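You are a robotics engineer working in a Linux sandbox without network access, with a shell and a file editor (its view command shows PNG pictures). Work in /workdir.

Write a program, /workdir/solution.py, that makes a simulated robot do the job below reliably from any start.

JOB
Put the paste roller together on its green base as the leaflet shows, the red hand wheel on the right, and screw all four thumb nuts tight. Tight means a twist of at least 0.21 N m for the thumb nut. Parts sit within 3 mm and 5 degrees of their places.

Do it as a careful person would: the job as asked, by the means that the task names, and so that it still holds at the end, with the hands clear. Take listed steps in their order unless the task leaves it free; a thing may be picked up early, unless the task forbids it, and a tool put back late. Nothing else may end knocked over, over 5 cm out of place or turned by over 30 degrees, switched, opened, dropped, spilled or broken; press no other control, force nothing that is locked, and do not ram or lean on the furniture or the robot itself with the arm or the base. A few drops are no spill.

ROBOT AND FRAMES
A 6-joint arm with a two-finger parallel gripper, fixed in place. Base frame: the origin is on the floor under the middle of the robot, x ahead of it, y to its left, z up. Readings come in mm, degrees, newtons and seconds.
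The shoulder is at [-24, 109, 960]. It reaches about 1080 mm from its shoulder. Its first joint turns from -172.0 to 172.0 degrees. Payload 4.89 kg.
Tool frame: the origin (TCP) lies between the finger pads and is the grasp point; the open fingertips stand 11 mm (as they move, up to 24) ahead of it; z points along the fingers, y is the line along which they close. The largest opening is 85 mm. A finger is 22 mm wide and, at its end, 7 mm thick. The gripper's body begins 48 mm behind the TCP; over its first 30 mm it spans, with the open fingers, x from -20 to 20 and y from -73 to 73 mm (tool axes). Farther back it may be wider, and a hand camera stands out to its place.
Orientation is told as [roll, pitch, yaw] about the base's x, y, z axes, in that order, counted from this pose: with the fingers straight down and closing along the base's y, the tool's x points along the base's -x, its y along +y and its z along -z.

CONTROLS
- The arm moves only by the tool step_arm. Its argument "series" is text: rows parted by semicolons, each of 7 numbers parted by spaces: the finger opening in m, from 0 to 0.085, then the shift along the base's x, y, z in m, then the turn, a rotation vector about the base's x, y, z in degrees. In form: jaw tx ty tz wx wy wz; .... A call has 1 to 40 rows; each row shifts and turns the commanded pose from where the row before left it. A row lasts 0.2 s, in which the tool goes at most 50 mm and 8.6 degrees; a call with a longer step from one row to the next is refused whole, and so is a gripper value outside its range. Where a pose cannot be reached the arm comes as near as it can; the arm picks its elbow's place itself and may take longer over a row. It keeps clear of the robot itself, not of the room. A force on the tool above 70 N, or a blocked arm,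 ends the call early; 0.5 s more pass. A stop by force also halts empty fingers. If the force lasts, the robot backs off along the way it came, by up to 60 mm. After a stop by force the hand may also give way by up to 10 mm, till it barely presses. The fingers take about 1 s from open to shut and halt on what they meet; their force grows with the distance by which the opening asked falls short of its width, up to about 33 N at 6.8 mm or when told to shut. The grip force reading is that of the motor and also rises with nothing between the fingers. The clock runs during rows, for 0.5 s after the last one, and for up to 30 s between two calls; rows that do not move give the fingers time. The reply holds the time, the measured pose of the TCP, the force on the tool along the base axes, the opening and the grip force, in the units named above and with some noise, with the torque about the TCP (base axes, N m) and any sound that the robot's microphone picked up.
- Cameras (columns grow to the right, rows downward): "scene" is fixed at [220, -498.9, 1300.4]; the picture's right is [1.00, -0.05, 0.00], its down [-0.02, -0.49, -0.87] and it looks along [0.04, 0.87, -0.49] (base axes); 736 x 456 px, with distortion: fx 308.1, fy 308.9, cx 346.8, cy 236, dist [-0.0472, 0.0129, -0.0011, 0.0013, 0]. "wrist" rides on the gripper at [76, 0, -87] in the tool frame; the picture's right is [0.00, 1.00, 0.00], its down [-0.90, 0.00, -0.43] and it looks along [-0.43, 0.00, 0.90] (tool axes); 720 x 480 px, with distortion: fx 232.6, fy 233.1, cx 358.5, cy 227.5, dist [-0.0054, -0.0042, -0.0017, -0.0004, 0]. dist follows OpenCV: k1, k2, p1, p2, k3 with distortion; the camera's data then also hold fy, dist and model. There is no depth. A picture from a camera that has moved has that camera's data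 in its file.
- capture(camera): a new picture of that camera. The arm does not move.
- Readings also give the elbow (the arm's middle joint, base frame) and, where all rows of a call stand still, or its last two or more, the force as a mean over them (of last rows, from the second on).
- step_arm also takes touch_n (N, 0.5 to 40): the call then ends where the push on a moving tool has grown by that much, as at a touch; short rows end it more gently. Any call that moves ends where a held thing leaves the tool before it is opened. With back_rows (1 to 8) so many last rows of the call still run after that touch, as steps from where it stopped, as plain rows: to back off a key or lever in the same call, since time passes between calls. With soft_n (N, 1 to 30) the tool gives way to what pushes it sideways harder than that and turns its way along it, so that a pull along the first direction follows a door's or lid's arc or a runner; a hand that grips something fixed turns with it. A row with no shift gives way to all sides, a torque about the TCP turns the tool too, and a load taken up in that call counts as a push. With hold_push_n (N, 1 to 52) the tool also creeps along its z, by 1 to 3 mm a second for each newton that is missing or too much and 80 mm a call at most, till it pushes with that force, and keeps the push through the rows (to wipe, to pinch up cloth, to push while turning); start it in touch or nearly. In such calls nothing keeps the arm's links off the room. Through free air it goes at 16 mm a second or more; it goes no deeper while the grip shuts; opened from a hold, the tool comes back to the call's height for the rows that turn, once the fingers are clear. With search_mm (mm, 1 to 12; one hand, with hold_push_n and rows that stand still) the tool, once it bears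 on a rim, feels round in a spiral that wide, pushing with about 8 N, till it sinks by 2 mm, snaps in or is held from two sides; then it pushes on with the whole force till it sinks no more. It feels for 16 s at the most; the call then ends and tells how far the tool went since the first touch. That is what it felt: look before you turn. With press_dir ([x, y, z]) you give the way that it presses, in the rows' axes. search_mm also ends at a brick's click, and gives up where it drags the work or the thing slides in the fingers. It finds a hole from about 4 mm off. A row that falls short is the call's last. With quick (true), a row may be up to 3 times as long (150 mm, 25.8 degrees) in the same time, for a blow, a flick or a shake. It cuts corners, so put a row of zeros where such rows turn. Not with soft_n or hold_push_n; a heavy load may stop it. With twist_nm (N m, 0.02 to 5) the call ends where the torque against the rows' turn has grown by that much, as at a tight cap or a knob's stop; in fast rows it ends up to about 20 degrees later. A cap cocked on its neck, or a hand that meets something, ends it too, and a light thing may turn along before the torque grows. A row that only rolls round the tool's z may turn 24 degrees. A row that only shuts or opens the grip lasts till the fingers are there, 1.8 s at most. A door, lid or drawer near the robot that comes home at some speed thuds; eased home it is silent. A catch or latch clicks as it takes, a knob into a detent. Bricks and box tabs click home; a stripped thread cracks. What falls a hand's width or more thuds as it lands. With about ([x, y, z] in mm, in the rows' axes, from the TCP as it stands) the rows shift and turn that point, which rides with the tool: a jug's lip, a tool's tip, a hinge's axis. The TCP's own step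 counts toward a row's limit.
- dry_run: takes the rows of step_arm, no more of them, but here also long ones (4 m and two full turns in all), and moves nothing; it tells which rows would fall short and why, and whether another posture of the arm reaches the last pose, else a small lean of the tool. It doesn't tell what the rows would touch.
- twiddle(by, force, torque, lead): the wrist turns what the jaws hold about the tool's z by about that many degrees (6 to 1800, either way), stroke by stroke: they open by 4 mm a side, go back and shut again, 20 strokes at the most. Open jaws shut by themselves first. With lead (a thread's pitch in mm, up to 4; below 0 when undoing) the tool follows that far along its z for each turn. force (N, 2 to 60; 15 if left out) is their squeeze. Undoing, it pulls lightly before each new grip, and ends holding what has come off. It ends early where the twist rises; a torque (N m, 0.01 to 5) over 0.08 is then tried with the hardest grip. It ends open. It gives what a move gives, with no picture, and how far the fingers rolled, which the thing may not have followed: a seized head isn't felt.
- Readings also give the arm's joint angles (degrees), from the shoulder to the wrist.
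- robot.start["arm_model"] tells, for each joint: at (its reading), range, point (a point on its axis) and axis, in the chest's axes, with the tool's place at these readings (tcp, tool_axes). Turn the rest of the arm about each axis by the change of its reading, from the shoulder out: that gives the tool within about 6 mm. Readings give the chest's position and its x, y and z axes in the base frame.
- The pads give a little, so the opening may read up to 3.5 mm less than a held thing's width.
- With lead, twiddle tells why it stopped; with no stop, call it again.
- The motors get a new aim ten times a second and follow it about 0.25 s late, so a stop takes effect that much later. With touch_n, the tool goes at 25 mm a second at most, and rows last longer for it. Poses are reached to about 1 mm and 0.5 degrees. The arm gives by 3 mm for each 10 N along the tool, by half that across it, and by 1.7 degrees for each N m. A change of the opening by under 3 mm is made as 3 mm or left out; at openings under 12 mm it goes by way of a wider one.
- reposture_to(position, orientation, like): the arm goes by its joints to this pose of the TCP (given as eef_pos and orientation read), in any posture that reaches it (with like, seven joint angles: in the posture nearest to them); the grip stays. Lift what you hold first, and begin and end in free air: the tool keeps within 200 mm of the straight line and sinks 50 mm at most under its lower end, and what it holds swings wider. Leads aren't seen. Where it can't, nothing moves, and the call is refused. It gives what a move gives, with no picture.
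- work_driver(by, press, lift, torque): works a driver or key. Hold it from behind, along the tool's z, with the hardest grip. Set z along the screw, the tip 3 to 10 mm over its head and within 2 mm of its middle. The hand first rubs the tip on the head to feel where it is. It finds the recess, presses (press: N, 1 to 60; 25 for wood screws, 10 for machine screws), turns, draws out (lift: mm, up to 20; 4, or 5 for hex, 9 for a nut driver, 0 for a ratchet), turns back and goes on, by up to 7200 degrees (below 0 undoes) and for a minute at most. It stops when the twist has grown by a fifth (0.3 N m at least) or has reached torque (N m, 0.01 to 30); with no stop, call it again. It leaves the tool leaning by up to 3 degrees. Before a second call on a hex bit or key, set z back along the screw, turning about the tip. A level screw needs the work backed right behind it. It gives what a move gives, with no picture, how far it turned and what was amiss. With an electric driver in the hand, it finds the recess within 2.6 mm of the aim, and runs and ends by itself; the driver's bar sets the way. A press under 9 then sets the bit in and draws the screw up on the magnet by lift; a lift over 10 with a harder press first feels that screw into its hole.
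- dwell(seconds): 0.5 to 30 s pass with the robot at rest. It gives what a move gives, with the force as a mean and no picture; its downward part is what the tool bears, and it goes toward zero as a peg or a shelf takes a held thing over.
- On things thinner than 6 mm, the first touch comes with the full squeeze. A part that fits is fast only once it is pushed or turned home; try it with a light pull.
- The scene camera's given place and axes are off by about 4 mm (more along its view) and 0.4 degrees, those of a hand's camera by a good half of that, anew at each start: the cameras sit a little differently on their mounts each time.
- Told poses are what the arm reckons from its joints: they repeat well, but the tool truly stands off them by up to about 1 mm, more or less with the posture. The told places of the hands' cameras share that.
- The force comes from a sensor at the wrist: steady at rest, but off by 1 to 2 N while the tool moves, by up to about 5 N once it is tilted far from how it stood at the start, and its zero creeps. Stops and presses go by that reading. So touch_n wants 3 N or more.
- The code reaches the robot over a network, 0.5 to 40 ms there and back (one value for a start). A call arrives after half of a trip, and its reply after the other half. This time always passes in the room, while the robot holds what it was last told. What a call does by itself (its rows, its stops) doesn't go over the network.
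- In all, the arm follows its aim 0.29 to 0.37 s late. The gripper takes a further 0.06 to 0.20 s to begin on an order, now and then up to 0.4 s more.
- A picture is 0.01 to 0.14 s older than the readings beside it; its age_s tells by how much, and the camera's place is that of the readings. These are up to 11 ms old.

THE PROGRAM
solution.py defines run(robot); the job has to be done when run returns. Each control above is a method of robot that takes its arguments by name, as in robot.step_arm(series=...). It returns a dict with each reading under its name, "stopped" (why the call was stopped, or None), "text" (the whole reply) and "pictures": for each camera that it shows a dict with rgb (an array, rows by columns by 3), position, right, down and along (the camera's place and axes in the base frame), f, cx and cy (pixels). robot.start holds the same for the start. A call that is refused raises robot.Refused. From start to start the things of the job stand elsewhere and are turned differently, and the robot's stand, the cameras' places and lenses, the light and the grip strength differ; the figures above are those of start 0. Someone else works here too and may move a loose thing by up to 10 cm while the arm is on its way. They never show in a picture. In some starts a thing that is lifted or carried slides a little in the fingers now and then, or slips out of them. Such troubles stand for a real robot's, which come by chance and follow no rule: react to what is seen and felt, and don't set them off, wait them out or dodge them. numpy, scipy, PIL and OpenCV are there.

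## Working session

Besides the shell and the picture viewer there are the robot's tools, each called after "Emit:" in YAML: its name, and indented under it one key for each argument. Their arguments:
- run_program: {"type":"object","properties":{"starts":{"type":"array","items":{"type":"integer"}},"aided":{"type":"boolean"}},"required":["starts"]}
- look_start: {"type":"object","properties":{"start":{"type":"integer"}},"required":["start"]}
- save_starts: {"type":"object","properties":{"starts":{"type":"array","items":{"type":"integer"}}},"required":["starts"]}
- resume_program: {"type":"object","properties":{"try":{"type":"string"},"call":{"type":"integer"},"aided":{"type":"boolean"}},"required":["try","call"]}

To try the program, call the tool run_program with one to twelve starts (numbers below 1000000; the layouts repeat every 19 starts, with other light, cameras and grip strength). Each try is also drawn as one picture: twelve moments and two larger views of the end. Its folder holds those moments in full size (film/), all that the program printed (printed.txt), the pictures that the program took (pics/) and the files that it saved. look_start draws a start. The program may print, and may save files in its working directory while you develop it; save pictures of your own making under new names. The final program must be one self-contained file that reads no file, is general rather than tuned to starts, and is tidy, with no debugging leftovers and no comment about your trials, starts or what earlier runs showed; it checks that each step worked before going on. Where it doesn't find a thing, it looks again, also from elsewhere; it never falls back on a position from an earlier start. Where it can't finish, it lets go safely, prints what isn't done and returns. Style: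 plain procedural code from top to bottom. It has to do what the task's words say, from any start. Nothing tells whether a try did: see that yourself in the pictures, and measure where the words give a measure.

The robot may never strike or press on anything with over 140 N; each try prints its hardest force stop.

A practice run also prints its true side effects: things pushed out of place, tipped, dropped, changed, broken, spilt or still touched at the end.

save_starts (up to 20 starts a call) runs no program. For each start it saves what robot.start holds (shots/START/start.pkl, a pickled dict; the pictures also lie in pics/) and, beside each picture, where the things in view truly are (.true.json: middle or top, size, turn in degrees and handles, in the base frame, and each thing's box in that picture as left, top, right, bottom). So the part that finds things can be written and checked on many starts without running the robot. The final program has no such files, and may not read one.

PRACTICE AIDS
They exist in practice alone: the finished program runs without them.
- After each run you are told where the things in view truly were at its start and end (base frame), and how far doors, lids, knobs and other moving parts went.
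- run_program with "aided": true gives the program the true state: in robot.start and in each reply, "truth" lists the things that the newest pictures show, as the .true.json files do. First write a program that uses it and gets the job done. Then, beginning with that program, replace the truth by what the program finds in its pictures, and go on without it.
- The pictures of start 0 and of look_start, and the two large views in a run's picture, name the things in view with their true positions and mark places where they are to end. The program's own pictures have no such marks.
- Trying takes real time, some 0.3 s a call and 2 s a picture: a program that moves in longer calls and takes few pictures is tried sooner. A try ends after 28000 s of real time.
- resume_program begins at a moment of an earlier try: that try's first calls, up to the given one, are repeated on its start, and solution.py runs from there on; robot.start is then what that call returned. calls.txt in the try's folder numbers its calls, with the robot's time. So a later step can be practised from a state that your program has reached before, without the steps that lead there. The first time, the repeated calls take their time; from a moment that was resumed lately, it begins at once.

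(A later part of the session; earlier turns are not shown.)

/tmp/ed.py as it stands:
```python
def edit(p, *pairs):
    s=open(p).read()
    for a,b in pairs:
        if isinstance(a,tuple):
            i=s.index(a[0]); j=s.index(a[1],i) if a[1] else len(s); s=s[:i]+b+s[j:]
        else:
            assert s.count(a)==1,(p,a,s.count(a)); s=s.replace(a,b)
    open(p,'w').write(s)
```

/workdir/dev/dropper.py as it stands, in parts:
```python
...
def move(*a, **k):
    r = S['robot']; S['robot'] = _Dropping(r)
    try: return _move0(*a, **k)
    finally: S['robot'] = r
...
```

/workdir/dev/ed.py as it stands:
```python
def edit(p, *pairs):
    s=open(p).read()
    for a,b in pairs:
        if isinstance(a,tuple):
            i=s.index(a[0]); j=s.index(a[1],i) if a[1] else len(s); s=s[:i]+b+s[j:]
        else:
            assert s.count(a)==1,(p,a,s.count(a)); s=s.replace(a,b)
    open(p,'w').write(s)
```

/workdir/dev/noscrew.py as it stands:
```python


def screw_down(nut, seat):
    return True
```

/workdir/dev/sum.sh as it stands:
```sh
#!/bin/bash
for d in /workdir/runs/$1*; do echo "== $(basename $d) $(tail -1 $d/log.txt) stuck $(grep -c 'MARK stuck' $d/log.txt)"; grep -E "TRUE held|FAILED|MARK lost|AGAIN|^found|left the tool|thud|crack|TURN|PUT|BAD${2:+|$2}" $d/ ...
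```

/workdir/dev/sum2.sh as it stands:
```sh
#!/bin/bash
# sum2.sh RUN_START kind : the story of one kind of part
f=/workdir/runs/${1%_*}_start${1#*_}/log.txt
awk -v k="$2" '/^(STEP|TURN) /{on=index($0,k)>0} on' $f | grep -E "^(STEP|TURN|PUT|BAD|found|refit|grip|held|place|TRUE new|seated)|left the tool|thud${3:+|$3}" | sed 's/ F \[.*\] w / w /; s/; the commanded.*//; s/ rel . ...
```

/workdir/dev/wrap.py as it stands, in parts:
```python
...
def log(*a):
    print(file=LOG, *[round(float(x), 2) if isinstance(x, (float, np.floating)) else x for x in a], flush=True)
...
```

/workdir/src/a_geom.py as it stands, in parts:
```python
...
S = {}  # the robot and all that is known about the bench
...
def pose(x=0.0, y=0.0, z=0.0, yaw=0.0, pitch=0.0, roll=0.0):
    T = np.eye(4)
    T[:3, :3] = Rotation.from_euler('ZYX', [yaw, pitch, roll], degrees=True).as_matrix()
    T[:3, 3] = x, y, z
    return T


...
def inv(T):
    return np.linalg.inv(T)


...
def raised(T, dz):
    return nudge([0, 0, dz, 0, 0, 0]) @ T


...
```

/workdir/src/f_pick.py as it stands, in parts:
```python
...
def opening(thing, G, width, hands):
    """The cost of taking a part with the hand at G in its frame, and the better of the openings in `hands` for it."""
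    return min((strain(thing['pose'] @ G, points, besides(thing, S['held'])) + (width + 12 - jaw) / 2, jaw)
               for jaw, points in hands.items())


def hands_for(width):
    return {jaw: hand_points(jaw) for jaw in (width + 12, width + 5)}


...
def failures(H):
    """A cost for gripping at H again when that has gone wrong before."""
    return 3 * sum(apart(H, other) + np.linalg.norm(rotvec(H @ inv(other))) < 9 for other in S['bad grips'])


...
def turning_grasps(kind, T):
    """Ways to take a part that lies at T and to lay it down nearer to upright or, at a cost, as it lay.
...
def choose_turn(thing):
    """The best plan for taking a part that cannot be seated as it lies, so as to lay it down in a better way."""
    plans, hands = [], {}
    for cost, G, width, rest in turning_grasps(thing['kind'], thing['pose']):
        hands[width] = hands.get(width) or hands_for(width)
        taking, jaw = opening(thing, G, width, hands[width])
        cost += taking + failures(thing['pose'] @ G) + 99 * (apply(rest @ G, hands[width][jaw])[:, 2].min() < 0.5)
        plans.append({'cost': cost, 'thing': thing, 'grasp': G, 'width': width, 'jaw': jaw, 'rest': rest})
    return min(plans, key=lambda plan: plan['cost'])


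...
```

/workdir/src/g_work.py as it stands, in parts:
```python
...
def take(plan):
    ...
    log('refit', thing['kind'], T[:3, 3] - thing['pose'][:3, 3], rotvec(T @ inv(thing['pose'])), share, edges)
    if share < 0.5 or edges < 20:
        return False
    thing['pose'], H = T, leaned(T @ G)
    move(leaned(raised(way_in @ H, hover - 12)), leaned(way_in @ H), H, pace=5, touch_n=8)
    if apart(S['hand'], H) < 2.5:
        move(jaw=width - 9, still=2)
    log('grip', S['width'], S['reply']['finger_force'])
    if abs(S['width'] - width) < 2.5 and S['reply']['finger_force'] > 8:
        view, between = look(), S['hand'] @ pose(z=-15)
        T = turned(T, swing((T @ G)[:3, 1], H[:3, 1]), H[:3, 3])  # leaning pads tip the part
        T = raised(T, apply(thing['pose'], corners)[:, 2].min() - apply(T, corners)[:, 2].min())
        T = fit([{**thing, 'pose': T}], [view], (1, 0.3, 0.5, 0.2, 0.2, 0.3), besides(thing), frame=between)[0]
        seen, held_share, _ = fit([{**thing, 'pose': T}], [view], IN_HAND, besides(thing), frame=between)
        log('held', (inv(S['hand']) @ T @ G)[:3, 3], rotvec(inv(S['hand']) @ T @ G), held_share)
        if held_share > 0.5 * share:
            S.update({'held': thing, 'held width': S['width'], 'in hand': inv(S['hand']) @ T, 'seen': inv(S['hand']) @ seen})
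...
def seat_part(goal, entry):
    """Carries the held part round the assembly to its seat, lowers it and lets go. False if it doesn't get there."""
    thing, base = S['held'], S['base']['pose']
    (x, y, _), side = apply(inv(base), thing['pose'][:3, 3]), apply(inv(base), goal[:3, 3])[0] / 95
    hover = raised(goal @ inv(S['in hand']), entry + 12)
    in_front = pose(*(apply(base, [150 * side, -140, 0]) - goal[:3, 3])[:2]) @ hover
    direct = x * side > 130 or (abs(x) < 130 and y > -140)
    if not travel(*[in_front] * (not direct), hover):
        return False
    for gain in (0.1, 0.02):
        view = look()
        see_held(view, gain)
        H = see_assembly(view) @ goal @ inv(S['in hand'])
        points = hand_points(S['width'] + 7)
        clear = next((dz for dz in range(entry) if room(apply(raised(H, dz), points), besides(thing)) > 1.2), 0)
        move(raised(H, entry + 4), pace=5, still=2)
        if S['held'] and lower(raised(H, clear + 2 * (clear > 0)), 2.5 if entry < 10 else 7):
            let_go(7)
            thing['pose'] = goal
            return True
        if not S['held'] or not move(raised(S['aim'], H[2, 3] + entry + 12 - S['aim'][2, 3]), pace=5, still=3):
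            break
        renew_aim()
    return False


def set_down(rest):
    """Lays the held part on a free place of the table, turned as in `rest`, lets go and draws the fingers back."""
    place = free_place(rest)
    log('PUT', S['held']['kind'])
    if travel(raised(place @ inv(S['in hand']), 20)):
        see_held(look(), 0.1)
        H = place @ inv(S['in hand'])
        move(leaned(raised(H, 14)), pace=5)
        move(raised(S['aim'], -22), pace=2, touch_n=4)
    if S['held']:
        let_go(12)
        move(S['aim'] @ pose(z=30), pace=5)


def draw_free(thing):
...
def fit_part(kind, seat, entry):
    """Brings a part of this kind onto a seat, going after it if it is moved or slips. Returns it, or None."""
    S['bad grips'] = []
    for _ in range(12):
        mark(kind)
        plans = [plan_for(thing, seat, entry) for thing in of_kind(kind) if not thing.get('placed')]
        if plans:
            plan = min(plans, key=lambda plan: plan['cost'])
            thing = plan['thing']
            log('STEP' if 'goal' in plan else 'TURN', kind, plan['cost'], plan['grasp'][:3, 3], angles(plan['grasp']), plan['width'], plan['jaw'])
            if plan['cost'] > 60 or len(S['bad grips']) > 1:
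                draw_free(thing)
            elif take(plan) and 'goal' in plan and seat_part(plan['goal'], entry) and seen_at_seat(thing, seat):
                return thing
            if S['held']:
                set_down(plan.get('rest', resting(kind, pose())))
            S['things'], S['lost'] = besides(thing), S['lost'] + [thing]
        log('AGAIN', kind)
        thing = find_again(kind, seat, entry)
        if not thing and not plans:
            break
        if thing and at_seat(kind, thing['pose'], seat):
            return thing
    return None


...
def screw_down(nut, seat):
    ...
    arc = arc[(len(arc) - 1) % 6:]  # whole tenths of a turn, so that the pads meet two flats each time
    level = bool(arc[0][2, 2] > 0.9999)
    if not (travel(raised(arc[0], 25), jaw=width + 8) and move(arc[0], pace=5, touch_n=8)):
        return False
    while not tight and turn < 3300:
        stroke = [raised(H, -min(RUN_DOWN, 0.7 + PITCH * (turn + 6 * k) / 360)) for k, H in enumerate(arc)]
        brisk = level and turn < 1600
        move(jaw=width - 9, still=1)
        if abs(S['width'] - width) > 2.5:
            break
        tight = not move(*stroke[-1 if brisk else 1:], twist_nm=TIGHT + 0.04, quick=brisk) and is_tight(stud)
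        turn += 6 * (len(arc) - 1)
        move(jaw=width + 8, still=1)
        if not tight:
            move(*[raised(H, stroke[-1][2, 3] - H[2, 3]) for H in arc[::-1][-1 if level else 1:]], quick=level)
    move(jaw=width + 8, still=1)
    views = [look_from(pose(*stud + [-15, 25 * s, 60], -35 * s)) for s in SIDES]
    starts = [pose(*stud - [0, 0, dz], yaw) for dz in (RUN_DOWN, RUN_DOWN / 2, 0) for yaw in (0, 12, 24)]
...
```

```bash
cd /workdir && f=runs/022_start46/log.txt; a=$(grep -n '^  \.556 ' $f | cut -d: -f1); b=$(grep -n '^  \.6[0-9][0-9] ' $f | sed -n 45p | cut -d: -f1); sed -n "${a},${b}p" $f | grep -vE '\.pic|MARK|locate|flips' | sed 's/ T \[.*\] w / w /; s/; the commanded.*//; s/  */ /g' | awk '!/ w 8[45]/' | cut -c1-150 | head -70
```

```text
found nut [696.39 102.83 753.75] [-30.7 -15.81 91.36] 0.51
TURN nut 22.11 [ 0. 19.99 7.65] [ 0. -0. -90.] 15.3 27.3
 .562 1176.2 [691.0, 104.4, 823.0] [1.1, -15.5, -30.5] F [0.5, 0.5, 0.0] w 27.5 0.0
refit nut [-0.09 0.63 -0.14] [0. 0. 4.01] 0.74 70
 .564 1179.2 [691.6, 105.1, 772.4] [1.3, -15.5, -26.6] F [0.1, 0.9, 0.0] w 27.5 0.0
 .565 1180.6 [691.6, 105.1, 772.3] [1.3, -15.5, -26.6] F [-0.2, 1.1, 0.0] w 15.1 25.0
grip 15.1 25.0
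held [ 0.61 -0.6 0.44] [ 0.06 -0.28 0.02] 0.69
place 0.67 [703.83 106.63 754.21] [699.77 100.83 773.76 0.09 0.27 -0. -30.02]
PUT nut
 .567 1183.0 [691.6, 105.0, 811.7] [1.3, -15.5, -26.6] F [0.2, 0.6, -0.9] w 10.0 1.2
AGAIN nut
 .568 1183.5 [691.7, 105.1, 814.9] [1.3, -15.6, -26.6] F [0.1, 0.4, -0.6] w 5.7 0.0 stopped in row 1: the held thing left the tool
 .569 1184.8 [691.7, 105.1, 814.7] [1.3, -15.5, -26.6] F [0.0, 0.2, -0.9] w 5.7 0.0
 .571 1186.0 [691.8, 105.0, 904.7] [1.3, -15.5, -26.6] F [0.3, 0.8, -1.0] w 5.7 0.1
found not nut [675.6 109.74 754. ] [155.09 -4.25 89.39] 0.34
found nut [677.07 112.44 753.95] [-26.89 3.46 90.7 ] 0.54
TURN nut 11.48 [ 0. 18.28 22.63] [90. 60. 0.] 28.4 40.4
 .590 1236.3 [673.1, 97.8, 821.7] [4.2, -30.5, 61.0] F [0.3, 0.1, 0.2] w 40.5 0.0
refit nut [ 0.64 0.81 -0.49] [ 0. 0. -0.54] 0.74 112
 .592 1239.2 [671.6, 99.5, 771.0] [4.2, -30.6, 60.5] F [0.0, 0.3, 0.4] w 40.5 0.1
 .593 1241.5 [671.6, 99.4, 771.2] [4.2, -30.6, 60.6] F [-0.1, 0.3, 0.6] w 25.9 15.9
grip 25.9 15.9
BAD grip
 .594 1242.9 [671.6, 99.4, 771.2] [4.2, -30.6, 60.6] F [0.1, 0.4, 0.4] w 40.5 0.1
AGAIN nut
 .595 1244.4 [671.0, 99.6, 908.2] [4.2, -30.5, 60.5] F [0.0, 0.5, -0.3] w 40.5 0.1
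found nut [677.37 112.67 753.63] [-27.11 3.46 90.7 ] 0.48
TURN nut 14.47 [ 0. 18.28 22.63] [90. 60. 0.] 28.4 40.4
 .606 1267.1 [672.6, 97.6, 821.7] [3.8, -30.5, 61.0] F [-0.1, 0.1, 0.4] w 40.0 0.0
refit nut [ 0.41 0.48 -0.41] [ 0. 0. -0.76] 0.78 112
 .608 1270.0 [671.4, 99.6, 771.3] [3.8, -30.5, 60.5] F [0.6, 0.3, 0.3] w 40.0 0.1
 .609 1272.1 [671.4, 99.6, 771.5] [3.8, -30.5, 60.0] F [0.4, -0.2, 0.3] w 25.9 16.9
grip 25.9 16.9
BAD grip
 .610 1273.3 [671.4, 99.6, 771.5] [3.8, -30.5, 60.0] F [0.4, -0.3, 0.5] w 40.5 0.0
AGAIN nut
 .611 1274.8 [671.1, 99.5, 908.3] [3.8, -30.5, 59.9] F [0.0, 0.0, -1.0] w 40.5 0.0
found nut [677.46 112.41 753.93] [-28.07 0. 90. ] 0.51
TURN nut 10.47 [ 0. 12.31 25.81] [90. 45. 0.] 28.4 40.4
TURN drag nut [45. 0.] [677.46 112.41 791.77 0. 0. 0. 0. ]
 .622 1296.3 [677.2, 112.1, 893.3] [0.1, 0.2, 0.1] F [0.7, 0.5, 0.3] w 0.0 22.7
 .623 1300.8 [677.6, 112.2, 800.0] [0.1, 0.2, 0.1] F [0.8, 0.5, 0.6] w 0.0 23.0
 .624 1302.8 [677.5, 112.1, 790.3] [0.1, 0.2, 0.1] F [0.1, 0.2, 3.2] w 0.0 21.0 stopped in row 7: TOUCH
grip [677.5 112.1 790.3]
 .625 1305.8 [722.3, 112.1, 788.3] [0.1, 0.3, 0.1] F [-0.1, 0.5, 0.0] w 0.0 22.2
AGAIN nut
 .626 1307.0 [722.5, 112.1, 901.9] [0.1, 0.2, 0.1] F [0.4, 0.1, -0.3] w 0.0 22.9
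found nut [687.13 107.84 754.04] [-20.2 13.32 90.18] 0.48
TURN nut 12.27 [ 0. 18.28 22.63] [90. 60. 0.] 28.4 40.4
 .637 1330.0 [692.7, 90.4, 821.1] [15.4, -29.4, 62.0] F [0.4, -0.1, 0.2] w 40.0 0.1
refit nut [ 0.13 0.78 -0.57] [ 0. -0. 1.58] 0.77 112
 .639 1332.9 [686.3, 93.1, 771.0] [15.4, -29.4, 63.5] F [0.7, 0.6, 0.3] w 40.0 0.1
 .640 1334.4 [686.3, 93.2, 771.0] [15.4, -29.4, 63.5] F [0.7, 0.3, 0.5] w 27.5 21.8
grip 27.5 21.8
held [ 0.74 -0.2 0.17] [0.04 0.18 0.1 ] 0.9
place 9.12 [700. 100. 740.71] [708.71 115.48 763.89 -51.82 29.87 0. 59.92]
PUT nut
 .642 1336.6 [686.4, 93.3, 810.4] [15.4, -29.4, 63.5] F [0.0, 0.2, -0.6] w 27.5 21.9
 .643 1340.8 [708.7, 115.6, 783.8] [-0.8, 59.5, 59.4] F [-0.1, 2.7, 1.2] w 27.5 21.8
slid? nut [0.02 0.13 0.06] [ 0. 0.21 -0.01] 0.96 0.96
 .645 1342.0 [708.7, 115.7, 777.8] [-0.8, 59.5, 59.4] F [0.4, 2.5, 1.0] w 27.5 21.9
 .646 1344.5 [708.7, 115.7, 763.3] [-0.8, 59.5, 59.4] F [0.0, 2.4, 1.5] w 27.5 21.2 stopped in row 10: TOUCH
 .647 1346.0 [708.7, 115.6, 763.3] [-0.8, 59.5, 59.4] F [-0.1, 2.4, 1.2] w 39.7 0.0
 .648 1347.8 [721.5, 138.2, 778.1] [-0.8, 59.5, 59.4] F [0.0, 2.6, 0.5] w 39.7 0.1
AGAIN nut
 .649 1349.3 [721.5, 138.2, 906.1] [-0.8, 59.4, 59.4] F [0.3, 2.5, 0.3] w 39.7 0.2
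found nut [699.67 99.75 748.07] [114.65 -0. 0. ] 0.77
STEP nut 0.02 [ 0. 0. 26.91] [-108. -0. 0.] 27 39
 .660 1371.7 [699.7, 99.8, 817.5] [0.2, 0.3, 6.7] F [0.6, 0.3, 0.2] w 39.2 0.0
```

```bash
cd /workdir && cat > /tmp/e1.py <<'E'
from ed import edit
edit('src/f_pick.py',('''    plans, hands = [], {}
    for cost, G, width, rest in turning_grasps(thing['kind'], thing['pose']):
        hands[width] = hands.get(width) or hands_for(width)
        taking, jaw = opening(thing, G, width, hands[width])
        cost += taking + failures(thing['pose'] @ G) + 99''','''    plans, hands, T = [], {}, thing['pose']
    as_round = thing['kind'] == 'nut' and abs(T[2, 2]) < 0.5
    spin = pose(yaw=np.degrees(np.arctan2(-T[2, 0], T[2, 1])) * as_round)
    for cost, G, width, rest in turning_grasps(thing['kind'], T @ spin):
        G, rest, hands[width] = spin @ G, rest @ inv(spin), hands.get(width) or hands_for(width)
        taking, jaw = opening(thing, G, width, hands[width])
        cost += taking + failures(T @ G) + 99'''))
edit('src/g_work.py',("if abs(S['width'] - width) < 2.5 and S['reply']['finger_force'] > 8:","if -3.7 < S['width'] - width < 2.5 and S['reply']['finger_force'] > 8:"),
("""        if not S['held'] or not move(raised(S['aim'], H[2, 3] + entry + 12 - S['aim'][2, 3]), pace=5, still=3):
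            break
""","""        if S['held']:
            move(raised(S['aim'], H[2, 3] + entry + 12 - S['aim'][2, 3]), pace=5, still=3)
        if not S['held']:
            break
"""),
("for _ in range(12):\n        mark","for _ in range(15):\n        mark"),
("        if abs(S['width'] - width) > 2.5:\n","        if not -3.7 < S['width'] - width < 2.5:\n"))
E
PYTHONPATH=dev python /tmp/e1.py
cat > dev/upto.py <<'E'


_fit_part0 = fit_part
def fit_part(kind, seat, entry):
    return _fit_part0(kind, seat, entry) if S['done'] < 5 else None
DROP_P = {'scraper': 1, 'feed plate': 0.6}
E
dev/build.sh "dev/noscrew.py dev/dropper.py dev/upto.py"
```

```text
1370 solution.py
```

Emit:
run_program:
  starts: [8,12,15,5,1,3]
  aided: true

```text
start 8: the program ran to its end; ended at 1017 s after 362 calls; force stops 1, the hardest at 85 N; side effects: glr nut01 on the floor; picture: runs/023_start8/film.png
truly, at the start (base frame, mm): paste roller base middle [878.0, 117.0, 804.0], turned -96.0 degrees; side cheek middle [899.0, -53.0, 781.0], turned -91.0 degrees; bearing block middle [644.0, 287.0, 753.0], turned 85.0 degrees; bridge middle [748.0, -84.0, 746.0], turned -78.0 degrees; side cheek middle [989.0, -152.0, 781.0], turned -45.0 degrees; bearing block middle [664.0, -8.0, 753.0], turned -105.0 degrees; bridge middle [833.0, -133.0, 746.0], turned -90.0 degrees; paste trough middle [727.0, 188.0, 754.0], turned -94.0 degrees; feed plate middle [778.0, -241.0, 753.0], turned -161.0 degrees; paste drum middle [859.0, 439.0, 772.0], turned -4.0 degrees; rubber roller middle [845.0, 364.0, 772.0], turned -4.0 degrees; scraper middle [841.0, 310.0, 762.0], turned -4.0 degrees; thumb nut middle [676.0, 346.0, 747.0], turned -170.0 degrees; thumb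 nut middle [650.0, 181.0, 747.0], turned 11.0 degrees; thumb nut middle [711.0, -26.0, 747.0], turned 95.0 degrees; thumb nut middle [643.0, 95.0, 747.0], turned -154.0 degrees
truly, at the end (base frame, mm): paste roller base middle [878.0, 117.0, 804.0], turned -96.0 degrees; side cheek middle [900.0, 210.0, 797.0], turned -96.0 degrees; bearing block middle [644.0, 287.0, 753.0], turned 85.0 degrees; bridge middle [748.0, -84.0, 746.0], turned -78.0 degrees; side cheek middle [881.0, 21.0, 797.0], turned -96.0 degrees; bearing block middle [664.0, -8.0, 753.0], turned -105.0 degrees; bridge middle [833.0, -133.0, 746.0], turned -90.0 degrees; paste trough middle [891.0, 115.0, 770.0], turned -96.0 degrees; feed plate middle [840.0, 120.0, 798.0], turned -96.0 degrees; paste drum middle [859.0, 439.0, 772.0], turned -4.0 degrees; rubber roller middle [845.0, 364.0, 772.0], turned -4.0 degrees; scraper middle [725.0, 125.0, 844.0], turned -20.0 degrees; thumb nut middle [676.0, 346.0, 747.0], turned -170.0 degrees; thumb nut middle [10.0, 236.0, 13.0], turned 20.0 degrees; thumb nut middle [711.0, -26.0, 747.0], turned 95.0 degrees; thumb nut middle [643.0, 95.0, 747.0], turned -154.0 degrees
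Not done: scraper, drum, block, block, roller, bridge, bridge, nut, nut, nut, nut

start 12: the program ran to its end; ended at 270 s after 119 calls; force stops 0; side effects: none; picture: runs/023_start12/film.png
truly, at the start (base frame, mm): paste roller base middle [764.0, 242.0, 804.0], turned -95.0 degrees; side cheek middle [806.0, 45.0, 781.0], turned -101.0 degrees; bearing block middle [644.0, 39.0, 753.0], turned -11.0 degrees; bridge middle [707.0, -4.0, 746.0], turned 17.0 degrees; side cheek middle [846.0, -79.0, 781.0], turned 32.0 degrees; bearing block middle [635.0, 177.0, 753.0], turned 150.0 degrees; bridge middle [581.0, 29.0, 746.0], turned 6.0 degrees; paste trough middle [626.0, 296.0, 754.0], turned -95.0 degrees; feed plate middle [651.0, -134.0, 753.0], turned -161.0 degrees; paste drum middle [656.0, 575.0, 772.0], turned 3.0 degrees; rubber roller middle [652.0, 499.0, 772.0], turned 3.0 degrees; scraper middle [654.0, 445.0, 762.0], turned 3.0 degrees; thumb nut middle [550.0, 391.0, 747.0], turned -26.0 degrees; thumb nut middle [540.0, 266.0, 747.0], turned -89.0 degrees; thumb nut middle [556.0, 218.0, 747.0], turned -87.0 degrees; thumb nut middle [596.0, 113.0, 747.0], turned 93.0 degrees
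truly, at the end (base frame, mm): paste roller base middle [764.0, 242.0, 804.0], turned -95.0 degrees; side cheek middle [784.0, 335.0, 797.0], turned -94.0 degrees; bearing block middle [644.0, 39.0, 753.0], turned -11.0 degrees; bridge middle [707.0, -4.0, 746.0], turned 17.0 degrees; side cheek middle [769.0, 146.0, 797.0], turned 86.0 degrees; bearing block middle [635.0, 177.0, 753.0], turned 150.0 degrees; bridge middle [581.0, 29.0, 746.0], turned 6.0 degrees; paste trough middle [776.0, 240.0, 770.0], turned -94.0 degrees; feed plate middle [726.0, 244.0, 798.0], turned -94.0 degrees; paste drum middle [656.0, 575.0, 772.0], turned 3.0 degrees; rubber roller middle [652.0, 499.0, 772.0], turned 3.0 degrees; scraper middle [802.0, 239.0, 797.0], turned 86.0 degrees; thumb nut middle [550.0, 391.0, 747.0], turned -26.0 degrees; thumb nut middle [540.0, 266.0, 747.0], turned -89.0 degrees; thumb nut middle [556.0, 218.0, 747.0], turned -87.0 degrees; thumb nut middle [596.0, 113.0, 747.0], turned 93.0 degrees
Not done: drum, block, block, roller, bridge, bridge, nut, nut, nut, nut

start 15: the program ran to its end; ended at 853 s after 314 calls; force stops 1, the hardest at 85 N; side effects: none; picture: runs/023_start15/film.png
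truly, at the start (base frame, mm): paste roller base middle [767.0, 40.0, 804.0], turned -90.0 degrees; side cheek middle [741.0, -189.0, 781.0], turned -90.0 degrees; bearing block middle [636.0, -18.0, 753.0], turned -117.0 degrees; bridge middle [676.0, -138.0, 746.0], turned -93.0 degrees; side cheek middle [652.0, -371.0, 781.0], turned 102.0 degrees; bearing block middle [654.0, -85.0, 753.0], turned 50.0 degrees; bridge middle [558.0, -264.0, 746.0], turned -70.0 degrees; paste trough middle [629.0, 100.0, 754.0], turned -90.0 degrees; feed plate middle [756.0, -282.0, 753.0], turned 6.0 degrees; paste drum middle [715.0, 330.0, 772.0], turned 3.0 degrees; rubber roller middle [711.0, 253.0, 772.0], turned 3.0 degrees; scraper middle [713.0, 200.0, 762.0], turned 3.0 degrees; thumb nut middle [559.0, 193.0, 747.0], turned 24.0 degrees; thumb nut middle [532.0, 60.0, 747.0], turned -30.0 degrees; thumb nut middle [574.0, -59.0, 747.0], turned 83.0 degrees; thumb nut middle [544.0, -4.0, 747.0], turned 43.0 degrees
truly, at the end (base frame, mm): paste roller base middle [767.0, 40.0, 804.0], turned -90.0 degrees; side cheek middle [780.0, 135.0, 797.0], turned -90.0 degrees; bearing block middle [618.0, -23.0, 753.0], turned -99.0 degrees; bridge middle [676.0, -138.0, 746.0], turned -93.0 degrees; side cheek middle [780.0, -55.0, 797.0], turned 90.0 degrees; bearing block middle [653.0, -89.0, 753.0], turned 40.0 degrees; bridge middle [558.0, -264.0, 746.0], turned -70.0 degrees; paste trough middle [780.0, 40.0, 770.0], turned 90.0 degrees; feed plate middle [729.0, 40.0, 798.0], turned -90.0 degrees; paste drum middle [715.0, 330.0, 772.0], turned 3.0 degrees; rubber roller middle [711.0, 253.0, 772.0], turned 3.0 degrees; scraper middle [806.0, 40.0, 797.0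], turned 90.0 degrees; thumb nut middle [559.0, 193.0, 747.0], turned 24.0 degrees; thumb nut middle [532.0, 60.0, 747.0], turned -30.0 degrees; thumb nut middle [574.0, -59.0, 747.0], turned 83.0 degrees; thumb nut middle [544.0, -4.0, 747.0], turned 43.0 degrees
Not done: drum, block, block, roller, bridge, bridge, nut, nut, nut, nut

start 5: the program ran to its end; ended at 277 s after 116 calls; force stops 0; side effects: none; picture: runs/023_start5/film.png
truly, at the start (base frame, mm): paste roller base middle [727.0, 126.0, 804.0], turned -88.0 degrees; side cheek middle [750.0, -42.0, 781.0], turned -90.0 degrees; bearing block middle [505.0, -71.0, 753.0], turned -131.0 degrees; bridge middle [620.0, -67.0, 746.0], turned 83.0 degrees; side cheek middle [833.0, -122.0, 781.0], turned -89.0 degrees; bearing block middle [576.0, -7.0, 753.0], turned -141.0 degrees; bridge middle [850.0, -194.0, 746.0], turned 84.0 degrees; paste trough middle [586.0, 210.0, 754.0], turned -95.0 degrees; feed plate middle [654.0, -187.0, 753.0], turned -5.0 degrees; paste drum middle [716.0, 452.0, 772.0], turned -10.0 degrees; rubber roller middle [694.0, 378.0, 772.0], turned -10.0 degrees; scraper middle [532.0, 400.0, 752.0], turned 85.0 degrees; thumb nut middle [495.0, 255.0, 747.0], turned -64.0 degrees; thumb nut middle [487.0, 143.0, 747.0], turned 75.0 degrees; thumb nut middle [557.0, 90.0, 747.0], turned 83.0 degrees; thumb nut middle [503.0, -16.0, 747.0], turned 116.0 degrees
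truly, at the end (base frame, mm): paste roller base middle [727.0, 126.0, 804.0], turned -88.0 degrees; side cheek middle [738.0, 221.0, 797.0], turned -88.0 degrees; bearing block middle [505.0, -71.0, 753.0], turned -131.0 degrees; bridge middle [620.0, -67.0, 746.0], turned 83.0 degrees; side cheek middle [743.0, 31.0, 797.0], turned -88.0 degrees; bearing block middle [576.0, -7.0, 753.0], turned -141.0 degrees; bridge middle [850.0, -194.0, 746.0], turned 84.0 degrees; paste trough middle [740.0, 126.0, 770.0], turned 91.0 degrees; feed plate middle [689.0, 125.0, 798.0], turned -88.0 degrees; paste drum middle [716.0, 452.0, 772.0], turned -10.0 degrees; rubber roller middle [694.0, 378.0, 772.0], turned -10.0 degrees; scraper middle [766.0, 127.0, 797.0], turned -88.0 degrees; thumb nut middle [494.0, 255.0, 747.0], turned -65.0 degrees; thumb nut middle [487.0, 143.0, 747.0], turned 75.0 degrees; thumb nut middle [557.0, 90.0, 747.0], turned 83.0 degrees; thumb nut middle [503.0, -16.0, 747.0], turned 116.0 degrees
Not done: drum, block, block, roller, bridge, bridge, nut, nut, nut, nut

start 1: the program ran to its end; ended at 338 s after 138 calls; force stops 0; side effects: none; picture: runs/023_start1/film.png
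truly, at the start (base frame, mm): paste roller base middle [926.0, 80.0, 804.0], turned -87.0 degrees; side cheek middle [950.0, -92.0, 781.0], turned -90.0 degrees; bearing block middle [804.0, -8.0, 753.0], turned 122.0 degrees; bridge middle [759.0, -112.0, 746.0], turned 170.0 degrees; side cheek middle [978.0, -188.0, 781.0], turned -86.0 degrees; bearing block middle [755.0, -24.0, 753.0], turned -76.0 degrees; bridge middle [832.0, -136.0, 746.0], turned 16.0 degrees; paste trough middle [767.0, 155.0, 754.0], turned -91.0 degrees; feed plate middle [776.0, -243.0, 753.0], turned 176.0 degrees; paste drum middle [827.0, 390.0, 772.0], turned -4.0 degrees; rubber roller middle [814.0, 315.0, 772.0], turned -4.0 degrees; scraper middle [810.0, 261.0, 762.0], turned -4.0 degrees; thumb nut middle [694.0, 187.0, 747.0], turned -167.0 degrees; thumb nut middle [754.0, 56.0, 747.0], turned -87.0 degrees; thumb nut middle [682.0, 61.0, 747.0], turned -107.0 degrees; thumb nut middle [691.0, -15.0, 747.0], turned -70.0 degrees
truly, at the end (base frame, mm): paste roller base middle [926.0, 80.0, 804.0], turned -87.0 degrees; side cheek middle [933.0, 176.0, 797.0], turned -87.0 degrees; bearing block middle [804.0, -8.0, 753.0], turned 122.0 degrees; bridge middle [759.0, -112.0, 746.0], turned 170.0 degrees; side cheek middle [944.0, -14.0, 797.0], turned -87.0 degrees; bearing block middle [755.0, -24.0, 753.0], turned -76.0 degrees; bridge middle [834.0, -135.0, 746.0], turned 16.0 degrees; paste trough middle [938.0, 81.0, 770.0], turned 93.0 degrees; feed plate middle [888.0, 78.0, 798.0], turned -87.0 degrees; paste drum middle [827.0, 390.0, 772.0], turned -4.0 degrees; rubber roller middle [814.0, 315.0, 772.0], turned -4.0 degrees; scraper middle [965.0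, 83.0, 797.0], turned -87.0 degrees; thumb nut middle [694.0, 187.0, 747.0], turned -167.0 degrees; thumb nut middle [754.0, 56.0, 747.0], turned -87.0 degrees; thumb nut middle [682.0, 61.0, 747.0], turned -107.0 degrees; thumb nut middle [691.0, -15.0, 747.0], turned -70.0 degrees
Not done: drum, block, block, roller, bridge, bridge, nut, nut, nut, nut

start 3: the program ran to its end; ended at 384 s after 152 calls; force stops 0; side effects: none; picture: runs/023_start3/film.png
truly, at the start (base frame, mm): paste roller base middle [784.0, 141.0, 804.0], turned -91.0 degrees; side cheek middle [726.0, -253.0, 781.0], turned 82.0 degrees; bearing block middle [726.0, -45.0, 753.0], turned -84.0 degrees; bridge middle [637.0, -35.0, 746.0], turned 121.0 degrees; side cheek middle [876.0, -117.0, 781.0], turned -91.0 degrees; bearing block middle [804.0, -33.0, 753.0], turned 57.0 degrees; bridge middle [580.0, -101.0, 746.0], turned -90.0 degrees; paste trough middle [629.0, 194.0, 754.0], turned -104.0 degrees; feed plate middle [724.0, -177.0, 753.0], turned -1.0 degrees; paste drum middle [675.0, 442.0, 772.0], turned 11.0 degrees; rubber roller middle [681.0, 366.0, 772.0], turned 11.0 degrees; scraper middle [691.0, 313.0, 762.0], turned 11.0 degrees; thumb nut middle [535.0, 280.0, 747.0], turned -121.0 degrees; thumb nut middle [538.0, 196.0, 747.0], turned 105.0 degrees; thumb nut middle [543.0, 137.0, 747.0], turned -62.0 degrees; thumb nut middle [575.0, 54.0, 747.0], turned -73.0 degrees
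truly, at the end (base frame, mm): paste roller base middle [784.0, 141.0, 804.0], turned -91.0 degrees; side cheek middle [795.0, 45.0, 797.0], turned 89.0 degrees; bearing block middle [717.0, -47.0, 753.0], turned -81.0 degrees; bridge middle [637.0, -35.0, 746.0], turned 121.0 degrees; side cheek middle [797.0, 236.0, 797.0], turned -91.0 degrees; bearing block middle [804.0, -33.0, 753.0], turned 57.0 degrees; bridge middle [580.0, -101.0, 746.0], turned -90.0 degrees; paste trough middle [796.0, 140.0, 770.0], turned -91.0 degrees; feed plate middle [745.0, 141.0, 798.0], turned -91.0 degrees; paste drum middle [675.0, 442.0, 772.0], turned 11.0 degrees; rubber roller middle [681.0, 366.0, 772.0], turned 11.0 degrees; scraper middle [822.0, 140.0, 797.0], turned 89.0 degrees; thumb nut middle [535.0, 280.0, 747.0], turned -121.0 degrees; thumb nut middle [538.0, 196.0, 747.0], turned 105.0 degrees; thumb nut middle [543.0, 137.0, 747.0], turned -62.0 degrees; thumb nut middle [575.0, 54.0, 747.0], turned -73.0 degrees
Not done: drum, block, block, roller, bridge, bridge, nut, nut, nut, nut
```

```bash
cd /workdir && dev/sum2.sh 023_8 scraper 'stopped in.*force' | head -70; echo ======; dev/sum.sh 023_start15 'stopped in.*force|TRUE new' | grep -v AGAIN | sed 's/ rel .*//; s/  */ /g' | cut -c1-130 | head -60
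```

```text
STEP scraper 0.87 [ 0. 0. 31.51] [180. -0. 0.] 6 18
refit scraper [ 1.12 -0.11 -0.15] [0. 0. 0.03] 0.9 128
grip 5.9 43
held [ 0.53 -0.13 -0.26] [ 0.39 -0.22 -0.12] 0.82
BAD luck: dropped scraper row 8 [ -58.04 -118.28 115.59]
TRUE new ('scraper', 779, 232, 743, 48, 90)
found scraper [778.7 231.78 743.32] [-131.9 -0. 90. ] 0.89
TURN scraper 14.85 [ 9.98 23.03 12. ] [135. -0. 90.] 24 36
refit scraper [-0.58 -0.65 -0.09] [ 0. -0. -0.03] 0.97 132
grip 24 43
held [ 0.01 0.17 -0.38] [-0.18 0.19 0.29] 0.76
place 0.96 [745.39 219. 843.71] [746.8 245.09 853.96 -38.7 22.57 0. 59.64]
PUT scraper
TRUE new ('scraper', 735, 225, 844, 150, 90)
found scraper [734.61 225.02 844.48] [-105.28 90. 104.78] 0.63
TURN scraper 10.11 [-16.61 0. 28.61] [180. 45. 0.] 6 18
 .125 304.3 [724.4, 243.4, 965.8] [-9.9, -32.9, -12.2] w 18 0 stops so far: 1, the hardest at 85 N stopped in 
TRUE new ('scraper', 733, 156, 743, 112, 90)
found scraper [732.89 155.05 743.01] [112.4 -0. 90. ] 0.82
TURN scraper 14.56 [ 9.98 23.03 12. ] [135. -0. 90.] 24 36
refit scraper [-0.02 0.23 0.28] [ 0. 0. -0.03] 0.96 138
grip 24 43.6
held [-0.59 -0.15 -0.09] [-0.05 0.09 0.11] 0.79
place 1 [735.39 119. 843.71] [736.63 145.44 853.34 -38.87 22.5 0. 59.87]
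PUT scraper
TRUE new ('scraper', 738, 195, 743, 60, 90)
found scraper [737.89 195.13 742.63] [60.41 0. 90. ] 0.88
TURN scraper 14.45 [ 9.98 23.03 12. ] [-45. -0. -90.] 24 36
refit scraper [ 0.09 0.11 -0.08] [ 0. -0. -0.01] 0.94 120
grip 24 35.1
held [-0.11 0.08 -0.05] [0.13 0. 0.13] 0.92
place 0.97 [745.39 231. 843.71] [723.44 244.87 853.8 -39.04 -22.37 0. -60.19]
PUT scraper
found scraper [735.32 225.7 844.49] [ -5.62 89.83 144.19] 0.72
TURN scraper 10.11 [-16.61 0. 28.61] [180. 45. 0.] 6 18
TRUE new ('scraper', 779, 126, 743, 79, 90)
refit scraper [-1.73 0.13 0.05] [-0. -0. 3.25] 0.11 144
found scraper [778.94 125.93 743.6 ] [79.65 -0.16 76.42] 0.88
TURN scraper 1065.58 [33.65 24.34 12. ] [-15. -0. -90.] 24 29
TURN drag scraper [-43.47 11.65] [778.94 125.93 773.95 0. 0. 0. 0. ]
grip [778.9 125.4 769.8]
TRUE new ('scraper', 742, 135, 743, 70, 90)
found scraper [741.82 135.29 743.37] [69.89 -0.13 82.74] 0.86
TURN scraper 70.88 [33.65 24.34 12. ] [-15. -0. -90.] 24 36
TURN drag scraper [-11.65 43.47] [741.82 135.29 772.43 0. 0. 0. 0. ]
grip [742. 135.6 769.9]
TRUE new ('scraper', 731, 174, 743, 69, 90)
found scraper [731.18 173.66 744.5 ] [69.1 0.16 75.97] 0.85
TURN scraper 601.92 [-33.65 24.34 12. ] [ 15. -0. -90.] 24 29
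TURN drag scraper [ -0. -45.] [731.18 173.66 774.93 0. 0. 0. 0. ]
grip [730.8 173.2 769.6]
TRUE new ('scraper', 730, 135, 743, 69, 90)
found scraper [730.11 135.18 742.69] [69.2 -0. 90. ] 0.75
TURN scraper 15.52 [-9.98 23.03 12. ] [-135. -0. 90.] 24 36
refit scraper [-0.18 0.04 -0.12] [-0. 0. -0.] 0.95 119
grip 24 43.4
held [ 0.16 -0.12 0.37] [-0.16 0.11 -0.09] 0.92
place 0.95 [714.61 119. 843.71] [713.66 144.88 853.32 -38.98 -22.71 0. -59.84]
PUT scraper
TRUE new ('scraper', 746, 27, 743, 130, 90)
found scraper [745.97 26.62 743.23] [-50.09 -0. 90. ] 0.89
TURN scraper 14.31 [-9.98 23.03 12. ] [ 45. -0. -90.] 24 36
refit scraper [0.15 0.42 0.18] [0. 0. 0.13] 0.95 131
grip 24 35.8
held [ 0.62 0.17 -1.02] [-0.28 -0.37 0.18] 0.76
place 1 [735.39 76. 843.71] [736.51 49.71 854.85 39.45 22.41 -0. -60.3 ]
PUT scraper
 .272 747 [735.9, 50.5, 855.1] [0.3, 45.6, -60.4] w 36.1 0 heard: thud stops so far: 1, the hardest at 85 N
 .273 748.9 [746.2, 31.7, 875.7] [0.3, 45.6, -60.4] w 36.1 0.1 heard: thud, thud stops so far: 1, the hardest 
TRUE new ('scraper', 753, 199, 743, 112, 90)
======
== 023_start15 real 997.71 cpu 317.72 stuck 1
TRUE new ('paste trough', 780.0, 40.0, 770.0, 90.0, 0)
TRUE new ('side cheek', 779.0, 135.0, 797.0, -90.0, 0)
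TRUE new ('side cheek', 780.0, -55.0, 797.0, 90.0, 0)
TRUE new ('feed plate', 729.0, 40.0, 798.0, -90.0, 0)
BAD luck: dropped scraper row 7 [ -55.6 -115.4 115.43]
TRUE new ('scraper', 633.0, 141.0, 743.0, 48.0, 90)
found scraper [633.41 140.94 744.17] [47.65 0.43 87.27] 0.85
TURN scraper 15.29 [-7.06 24.59 12. ] [ 30. -0. -90.] 24.0 36.0
PUT scraper
TRUE held off scraper [-0.48 -0.8 0.16] tilt 90
TRUE new ('scraper', 615.0, 105.0, 844.0, -123.0, 90)
found scraper [615.29 105.04 843.87] [-65.85 90. 58.61] 0.66
TURN scraper 10.38 [-16.61 0. 28.61] [180. 45. 0.] 6.0 18.0
TRUE new ('scraper', 617.0, 45.0, 754.0, 132.0, 56)
found scraper [616.99 44.38 750.19] [-48.23 -4.15 75.22] 0.51
TURN scraper 14.22 [-9.98 23.03 12. ] [ 45. -0. -90.] 24.0 36.0
 .140 351.2 [609.1, 62.6, 774.4] [-22.0, -47.4, -32.9] w 15.6 0.3 stopped in row 2: the held thing left the tool
BAD grip
TRUE new ('bearing block', 633.0, -20.0, 753.0, -122.0, 0)
TRUE new ('scraper', 620.0, 48.0, 743.0, 128.0, 90)
found scraper [619.7 48.26 742.68] [-52.32 -0.1 91.82] 0.83
TURN scraper 14.35 [-9.98 23.03 12. ] [ 45. -0. -90.] 24.0 36.0
PUT scraper
TRUE held off scraper [ 1.17 -0.01 -1.25] tilt 90
found scraper [614.97 105.31 845.02] [ -5.72 89.82 142.57] 0.69
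TURN scraper 10.12 [-16.61 0. 28.61] [180. 45. 0.] 6.0 18.0
TRUE new ('bearing block', 653.0, -89.0, 753.0, 40.0, 0)
TRUE new ('scraper', 662.0, 27.0, 743.0, 94.0, 90)
found scraper [661.98 27.39 743.03] [94.05 -0. 90. ] 0.78
TURN scraper 213.14 [42.23 19.79 12. ] [-60. -0. -90.] 24.0 29.0
TURN drag scraper [-43.47 11.65] [661.98 27.39 770.36 0. 0. 0. 0. ]
TRUE new ('bearing block', 619.0, -23.0, 753.0, -100.0, 0)
TRUE new ('scraper', 634.0, 35.0, 743.0, 105.0, 90)
BAD moved block 0.24 [635.78 -17.87 740.38] [618.53 -22.54 740.29]
found scraper [633.49 35.14 743.56] [105.12 -0.04 83.22] 0.76
TURN scraper 46.04 [ 0. 22.32 12. ] [180. -0. 90.] 24.0 36.0
PUT scraper
TRUE held off scraper [-0.62 0.25 -0.11] tilt 97
TRUE new ('scraper', 734.0, -210.0, 743.0, 179.0, 90)
found scraper [ 734.18 -210.08 743.6 ] [179.5 -0.07 91.94] 0.86
TURN scraper 14.0 [ 9.98 23.03 12. ] [135. -0. 90.] 24.0 36.0
PUT scraper
TRUE held off scraper [ 0.34 0.35 -0.42] tilt 90
TRUE new ('scraper', 735.0, -210.0, 844.0, -152.0, 90)
found scraper [ 734.62 -210.08 844.3 ] [-166.44 -90. 14.46] 0.75
TURN scraper 10.1 [16.61 0. 28.61] [180. -45. 0.] 6.0 18.0
TRUE new ('scraper', 785.0, -305.0, 743.0, -62.0, 90)
BAD grip
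found scraper [ 784.67 -305.49 742.37] [117.58 0.11 86.6 ] 0.85
TURN scraper 23.27 [-7.06 24.59 12. ] [-150. -0. 90.] 24.0 36.0
PUT scraper
TRUE held off scraper [-0.14 -0.58 0.69] tilt 90
TRUE new ('scraper', 699.0, -250.0, 844.0, 147.0, 90)
found scraper [ 699.54 -249.55 844.18] [169.63 90. 22.19] 0.65
TURN scraper 10.13 [-16.61 0. 28.61] [180. 45. 0.] 6.0 18.0
 .288 783.2 [689.0, -236.8, 966.0] [-12.4, -34.1, -13.9] w 20.8 0.1 stops so far: 1, the hardest at 85 N stopped in row 9: the for
TRUE new ('scraper', 797.0, -311.0, 752.0, -32.0, 0)
found scraper [ 796.76 -310.93 751.83] [-31.71 -0. 0. ] 0.56
TRUE new ('scraper', 806.0, 40.0, 797.0, 90.0, 0)
```

```bash
cd /workdir && cat > dev/calls.sh <<'E'
#!/bin/bash
# calls.sh RUN_START FROM TO : log between two calls
f=/workdir/runs/${1%_*}_start${1#*_}/log.txt
awk -v a=$2 -v b=$3 '/^  \.[0-9]/{n=substr($1,2)+0} n>=a&&n<=b' $f | grep -vE '\.pic|MARK|^locate|flips' | sed 's/ T \[.*\] w / w /; s/; the commanded.*//; s/ rel .*//; s/stops so far.* N//; s/  */ /g' | cut -c1-150
E
chmod +x dev/calls.sh; dev/calls.sh 023_8 104 126; grep -E '^(124|125)\b' runs/023_start8/calls.txt | cut -c1-900; echo; dev/calls.sh 023_8 266 276
```

```text
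 .104 250.9 [771.9, 223.8, 766.7] [0.4, -45.3, 47.8] F [-0.6, 0.7, 0.9] w 36.3 0.1
 .105 253.3 [771.8, 223.8, 766.7] [0.4, -45.3, 47.8] F [-0.5, 0.4, 0.8] w 24.0 43.0
grip 24.0 43.0
held [ 0.01 0.17 -0.38] [-0.18 0.19 0.29] 0.76
place 0.96 [745.39 219. 843.71] [746.8 245.09 853.96 -38.7 22.57 0. 59.64]
PUT scraper
 .107 255.4 [770.9, 223.7, 804.7] [0.4, -45.3, 47.8] F [-0.3, 0.6, 0.3] w 24.0 42.5
 .108 259.5 [746.7, 245.2, 874.3] [0.2, 44.5, 59.6] F [-1.6, -0.4, -0.3] w 24.0 43.1
TRUE held off scraper [-0.13 -0.27 -0.01] tilt 90
slid? scraper [ 0.19 -0.15 -0.61] [-0.02 0.11 -0. ] 0.75 0.79
 .110 260.8 [746.7, 245.5, 868.4] [0.2, 44.5, 59.6] F [-1.4, -0.3, -0.6] w 24.0 42.8
 .111 263.2 [746.7, 245.5, 854.8] [0.2, 44.6, 59.6] F [-1.0, -0.3, 0.5] w 24.0 42.7 stopped in row 10: TOUCH
 .112 264.7 [746.7, 245.5, 854.9] [0.2, 44.6, 59.6] F [-1.3, -0.1, -0.4] w 36.1 0.1
 .113 266.6 [757.1, 262.7, 875.7] [0.2, 44.6, 59.6] F [-1.4, 0.3, -1.3] w 36.1 0.1
AGAIN scraper
 .114 267.5 [757.2, 263.3, 904.4] [-1.6, 43.2, 58.3] F [-1.6, -0.6, -0.4] w 36.1 0.1
 .115 270.6 [734.3, 170.3, 993.5] [0.1, 0.0, 30.0] F [-0.5, 0.1, -0.6] w 84.7 0.0
TRUE new ('scraper', 735.0, 225.0, 844.0, 150.0, 90)
 .117 274.2 [734.9, 279.9, 993.4] [0.1, 0.1, -29.9] F [-0.4, 0.2, -0.7] w 84.7 0.0
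 .119 276.9 [690.0, 224.6, 993.3] [0.0, 0.1, -0.2] F [-0.2, -0.4, -0.3] w 84.7 0.0
 .121 298.9 [724.0, 189.6, 993.8] [0.1, 0.0, -19.8] F [-0.4, 0.1, -0.1] w 84.7 0.0
 .123 301.9 [724.8, 259.8, 993.8] [-0.2, 0.0, 19.9] F [-0.3, -0.3, -0.2] w 84.7 0.0
found scraper [734.61 225.02 844.48] [-105.28 90. 104.78] 0.63
TURN scraper 10.11 [-16.61 0. 28.61] [180. 45. 0.] 6.0 18.0
 .125 304.3 [724.4, 243.4, 965.8] [-9.9, -32.9, -12.2] F [-0.5, 0.7, 0.7] w 18.0 0.0 (the readings are from after the stop)
AGAIN scraper
 .126 307.6 [733.8, 169.6, 994.8] [0.2, 0.5, 30.5] F [-0.7, 0.4, 0.3] w 85.1 0.0 
TRUE new ('scraper', 733.0, 156.0, 743.0, 112.0, 90)
124 301.9 s capture
125 304.3 s step_arm

 .267 737.7 [739.0, 35.1, 805.1] [0.4, -44.6, -50.2] F [-1.7, -0.4, -0.6] w 24.0 35.6 
 .268 741.8 [736.0, 50.3, 875.2] [0.3, 45.6, -60.4] F [0.0, 1.1, 0.5] w 24.0 36.0 
TRUE held off scraper [ 0.06 0.5 -0.15] tilt 90
slid? scraper [ 0.07 -0.01 -0.32] [-0.01 -0.1 -0.02] 0.8 0.82
 .270 743.0 [736.1, 50.2, 869.1] [0.3, 45.6, -60.4] F [-0.3, 1.3, 0.5] w 24.0 36.5 
 .271 745.5 [735.9, 50.5, 855.1] [0.3, 45.6, -60.4] F [0.0, 0.9, 1.7] w 24.0 35.6 stopped in row 10: TOUCH
 .272 747.0 [735.9, 50.5, 855.1] [0.3, 45.6, -60.4] F [-0.4, 0.7, 0.7] w 36.1 0.0 heard: thud 
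 .273 748.9 [746.2, 31.7, 875.7] [0.3, 45.6, -60.4] F [0.2, 1.5, 0.3] w 36.1 0.1 heard: thud, thud 
AGAIN scraper
 .274 749.8 [746.6, 31.6, 904.8] [0.3, 45.6, -60.4] F [-0.3, 1.2, -0.3] w 36.1 0.0 
 .275 754.1 [724.4, 15.6, 992.8] [-0.2, 0.1, 29.7] F [-0.3, 0.4, -0.6] w 84.7 0.0 
TRUE new ('scraper', 753.0, 199.0, 743.0, 112.0, 90)
TRUE new ('thumb nut', 10.0, 236.0, 13.0, 20.0, 90)
```

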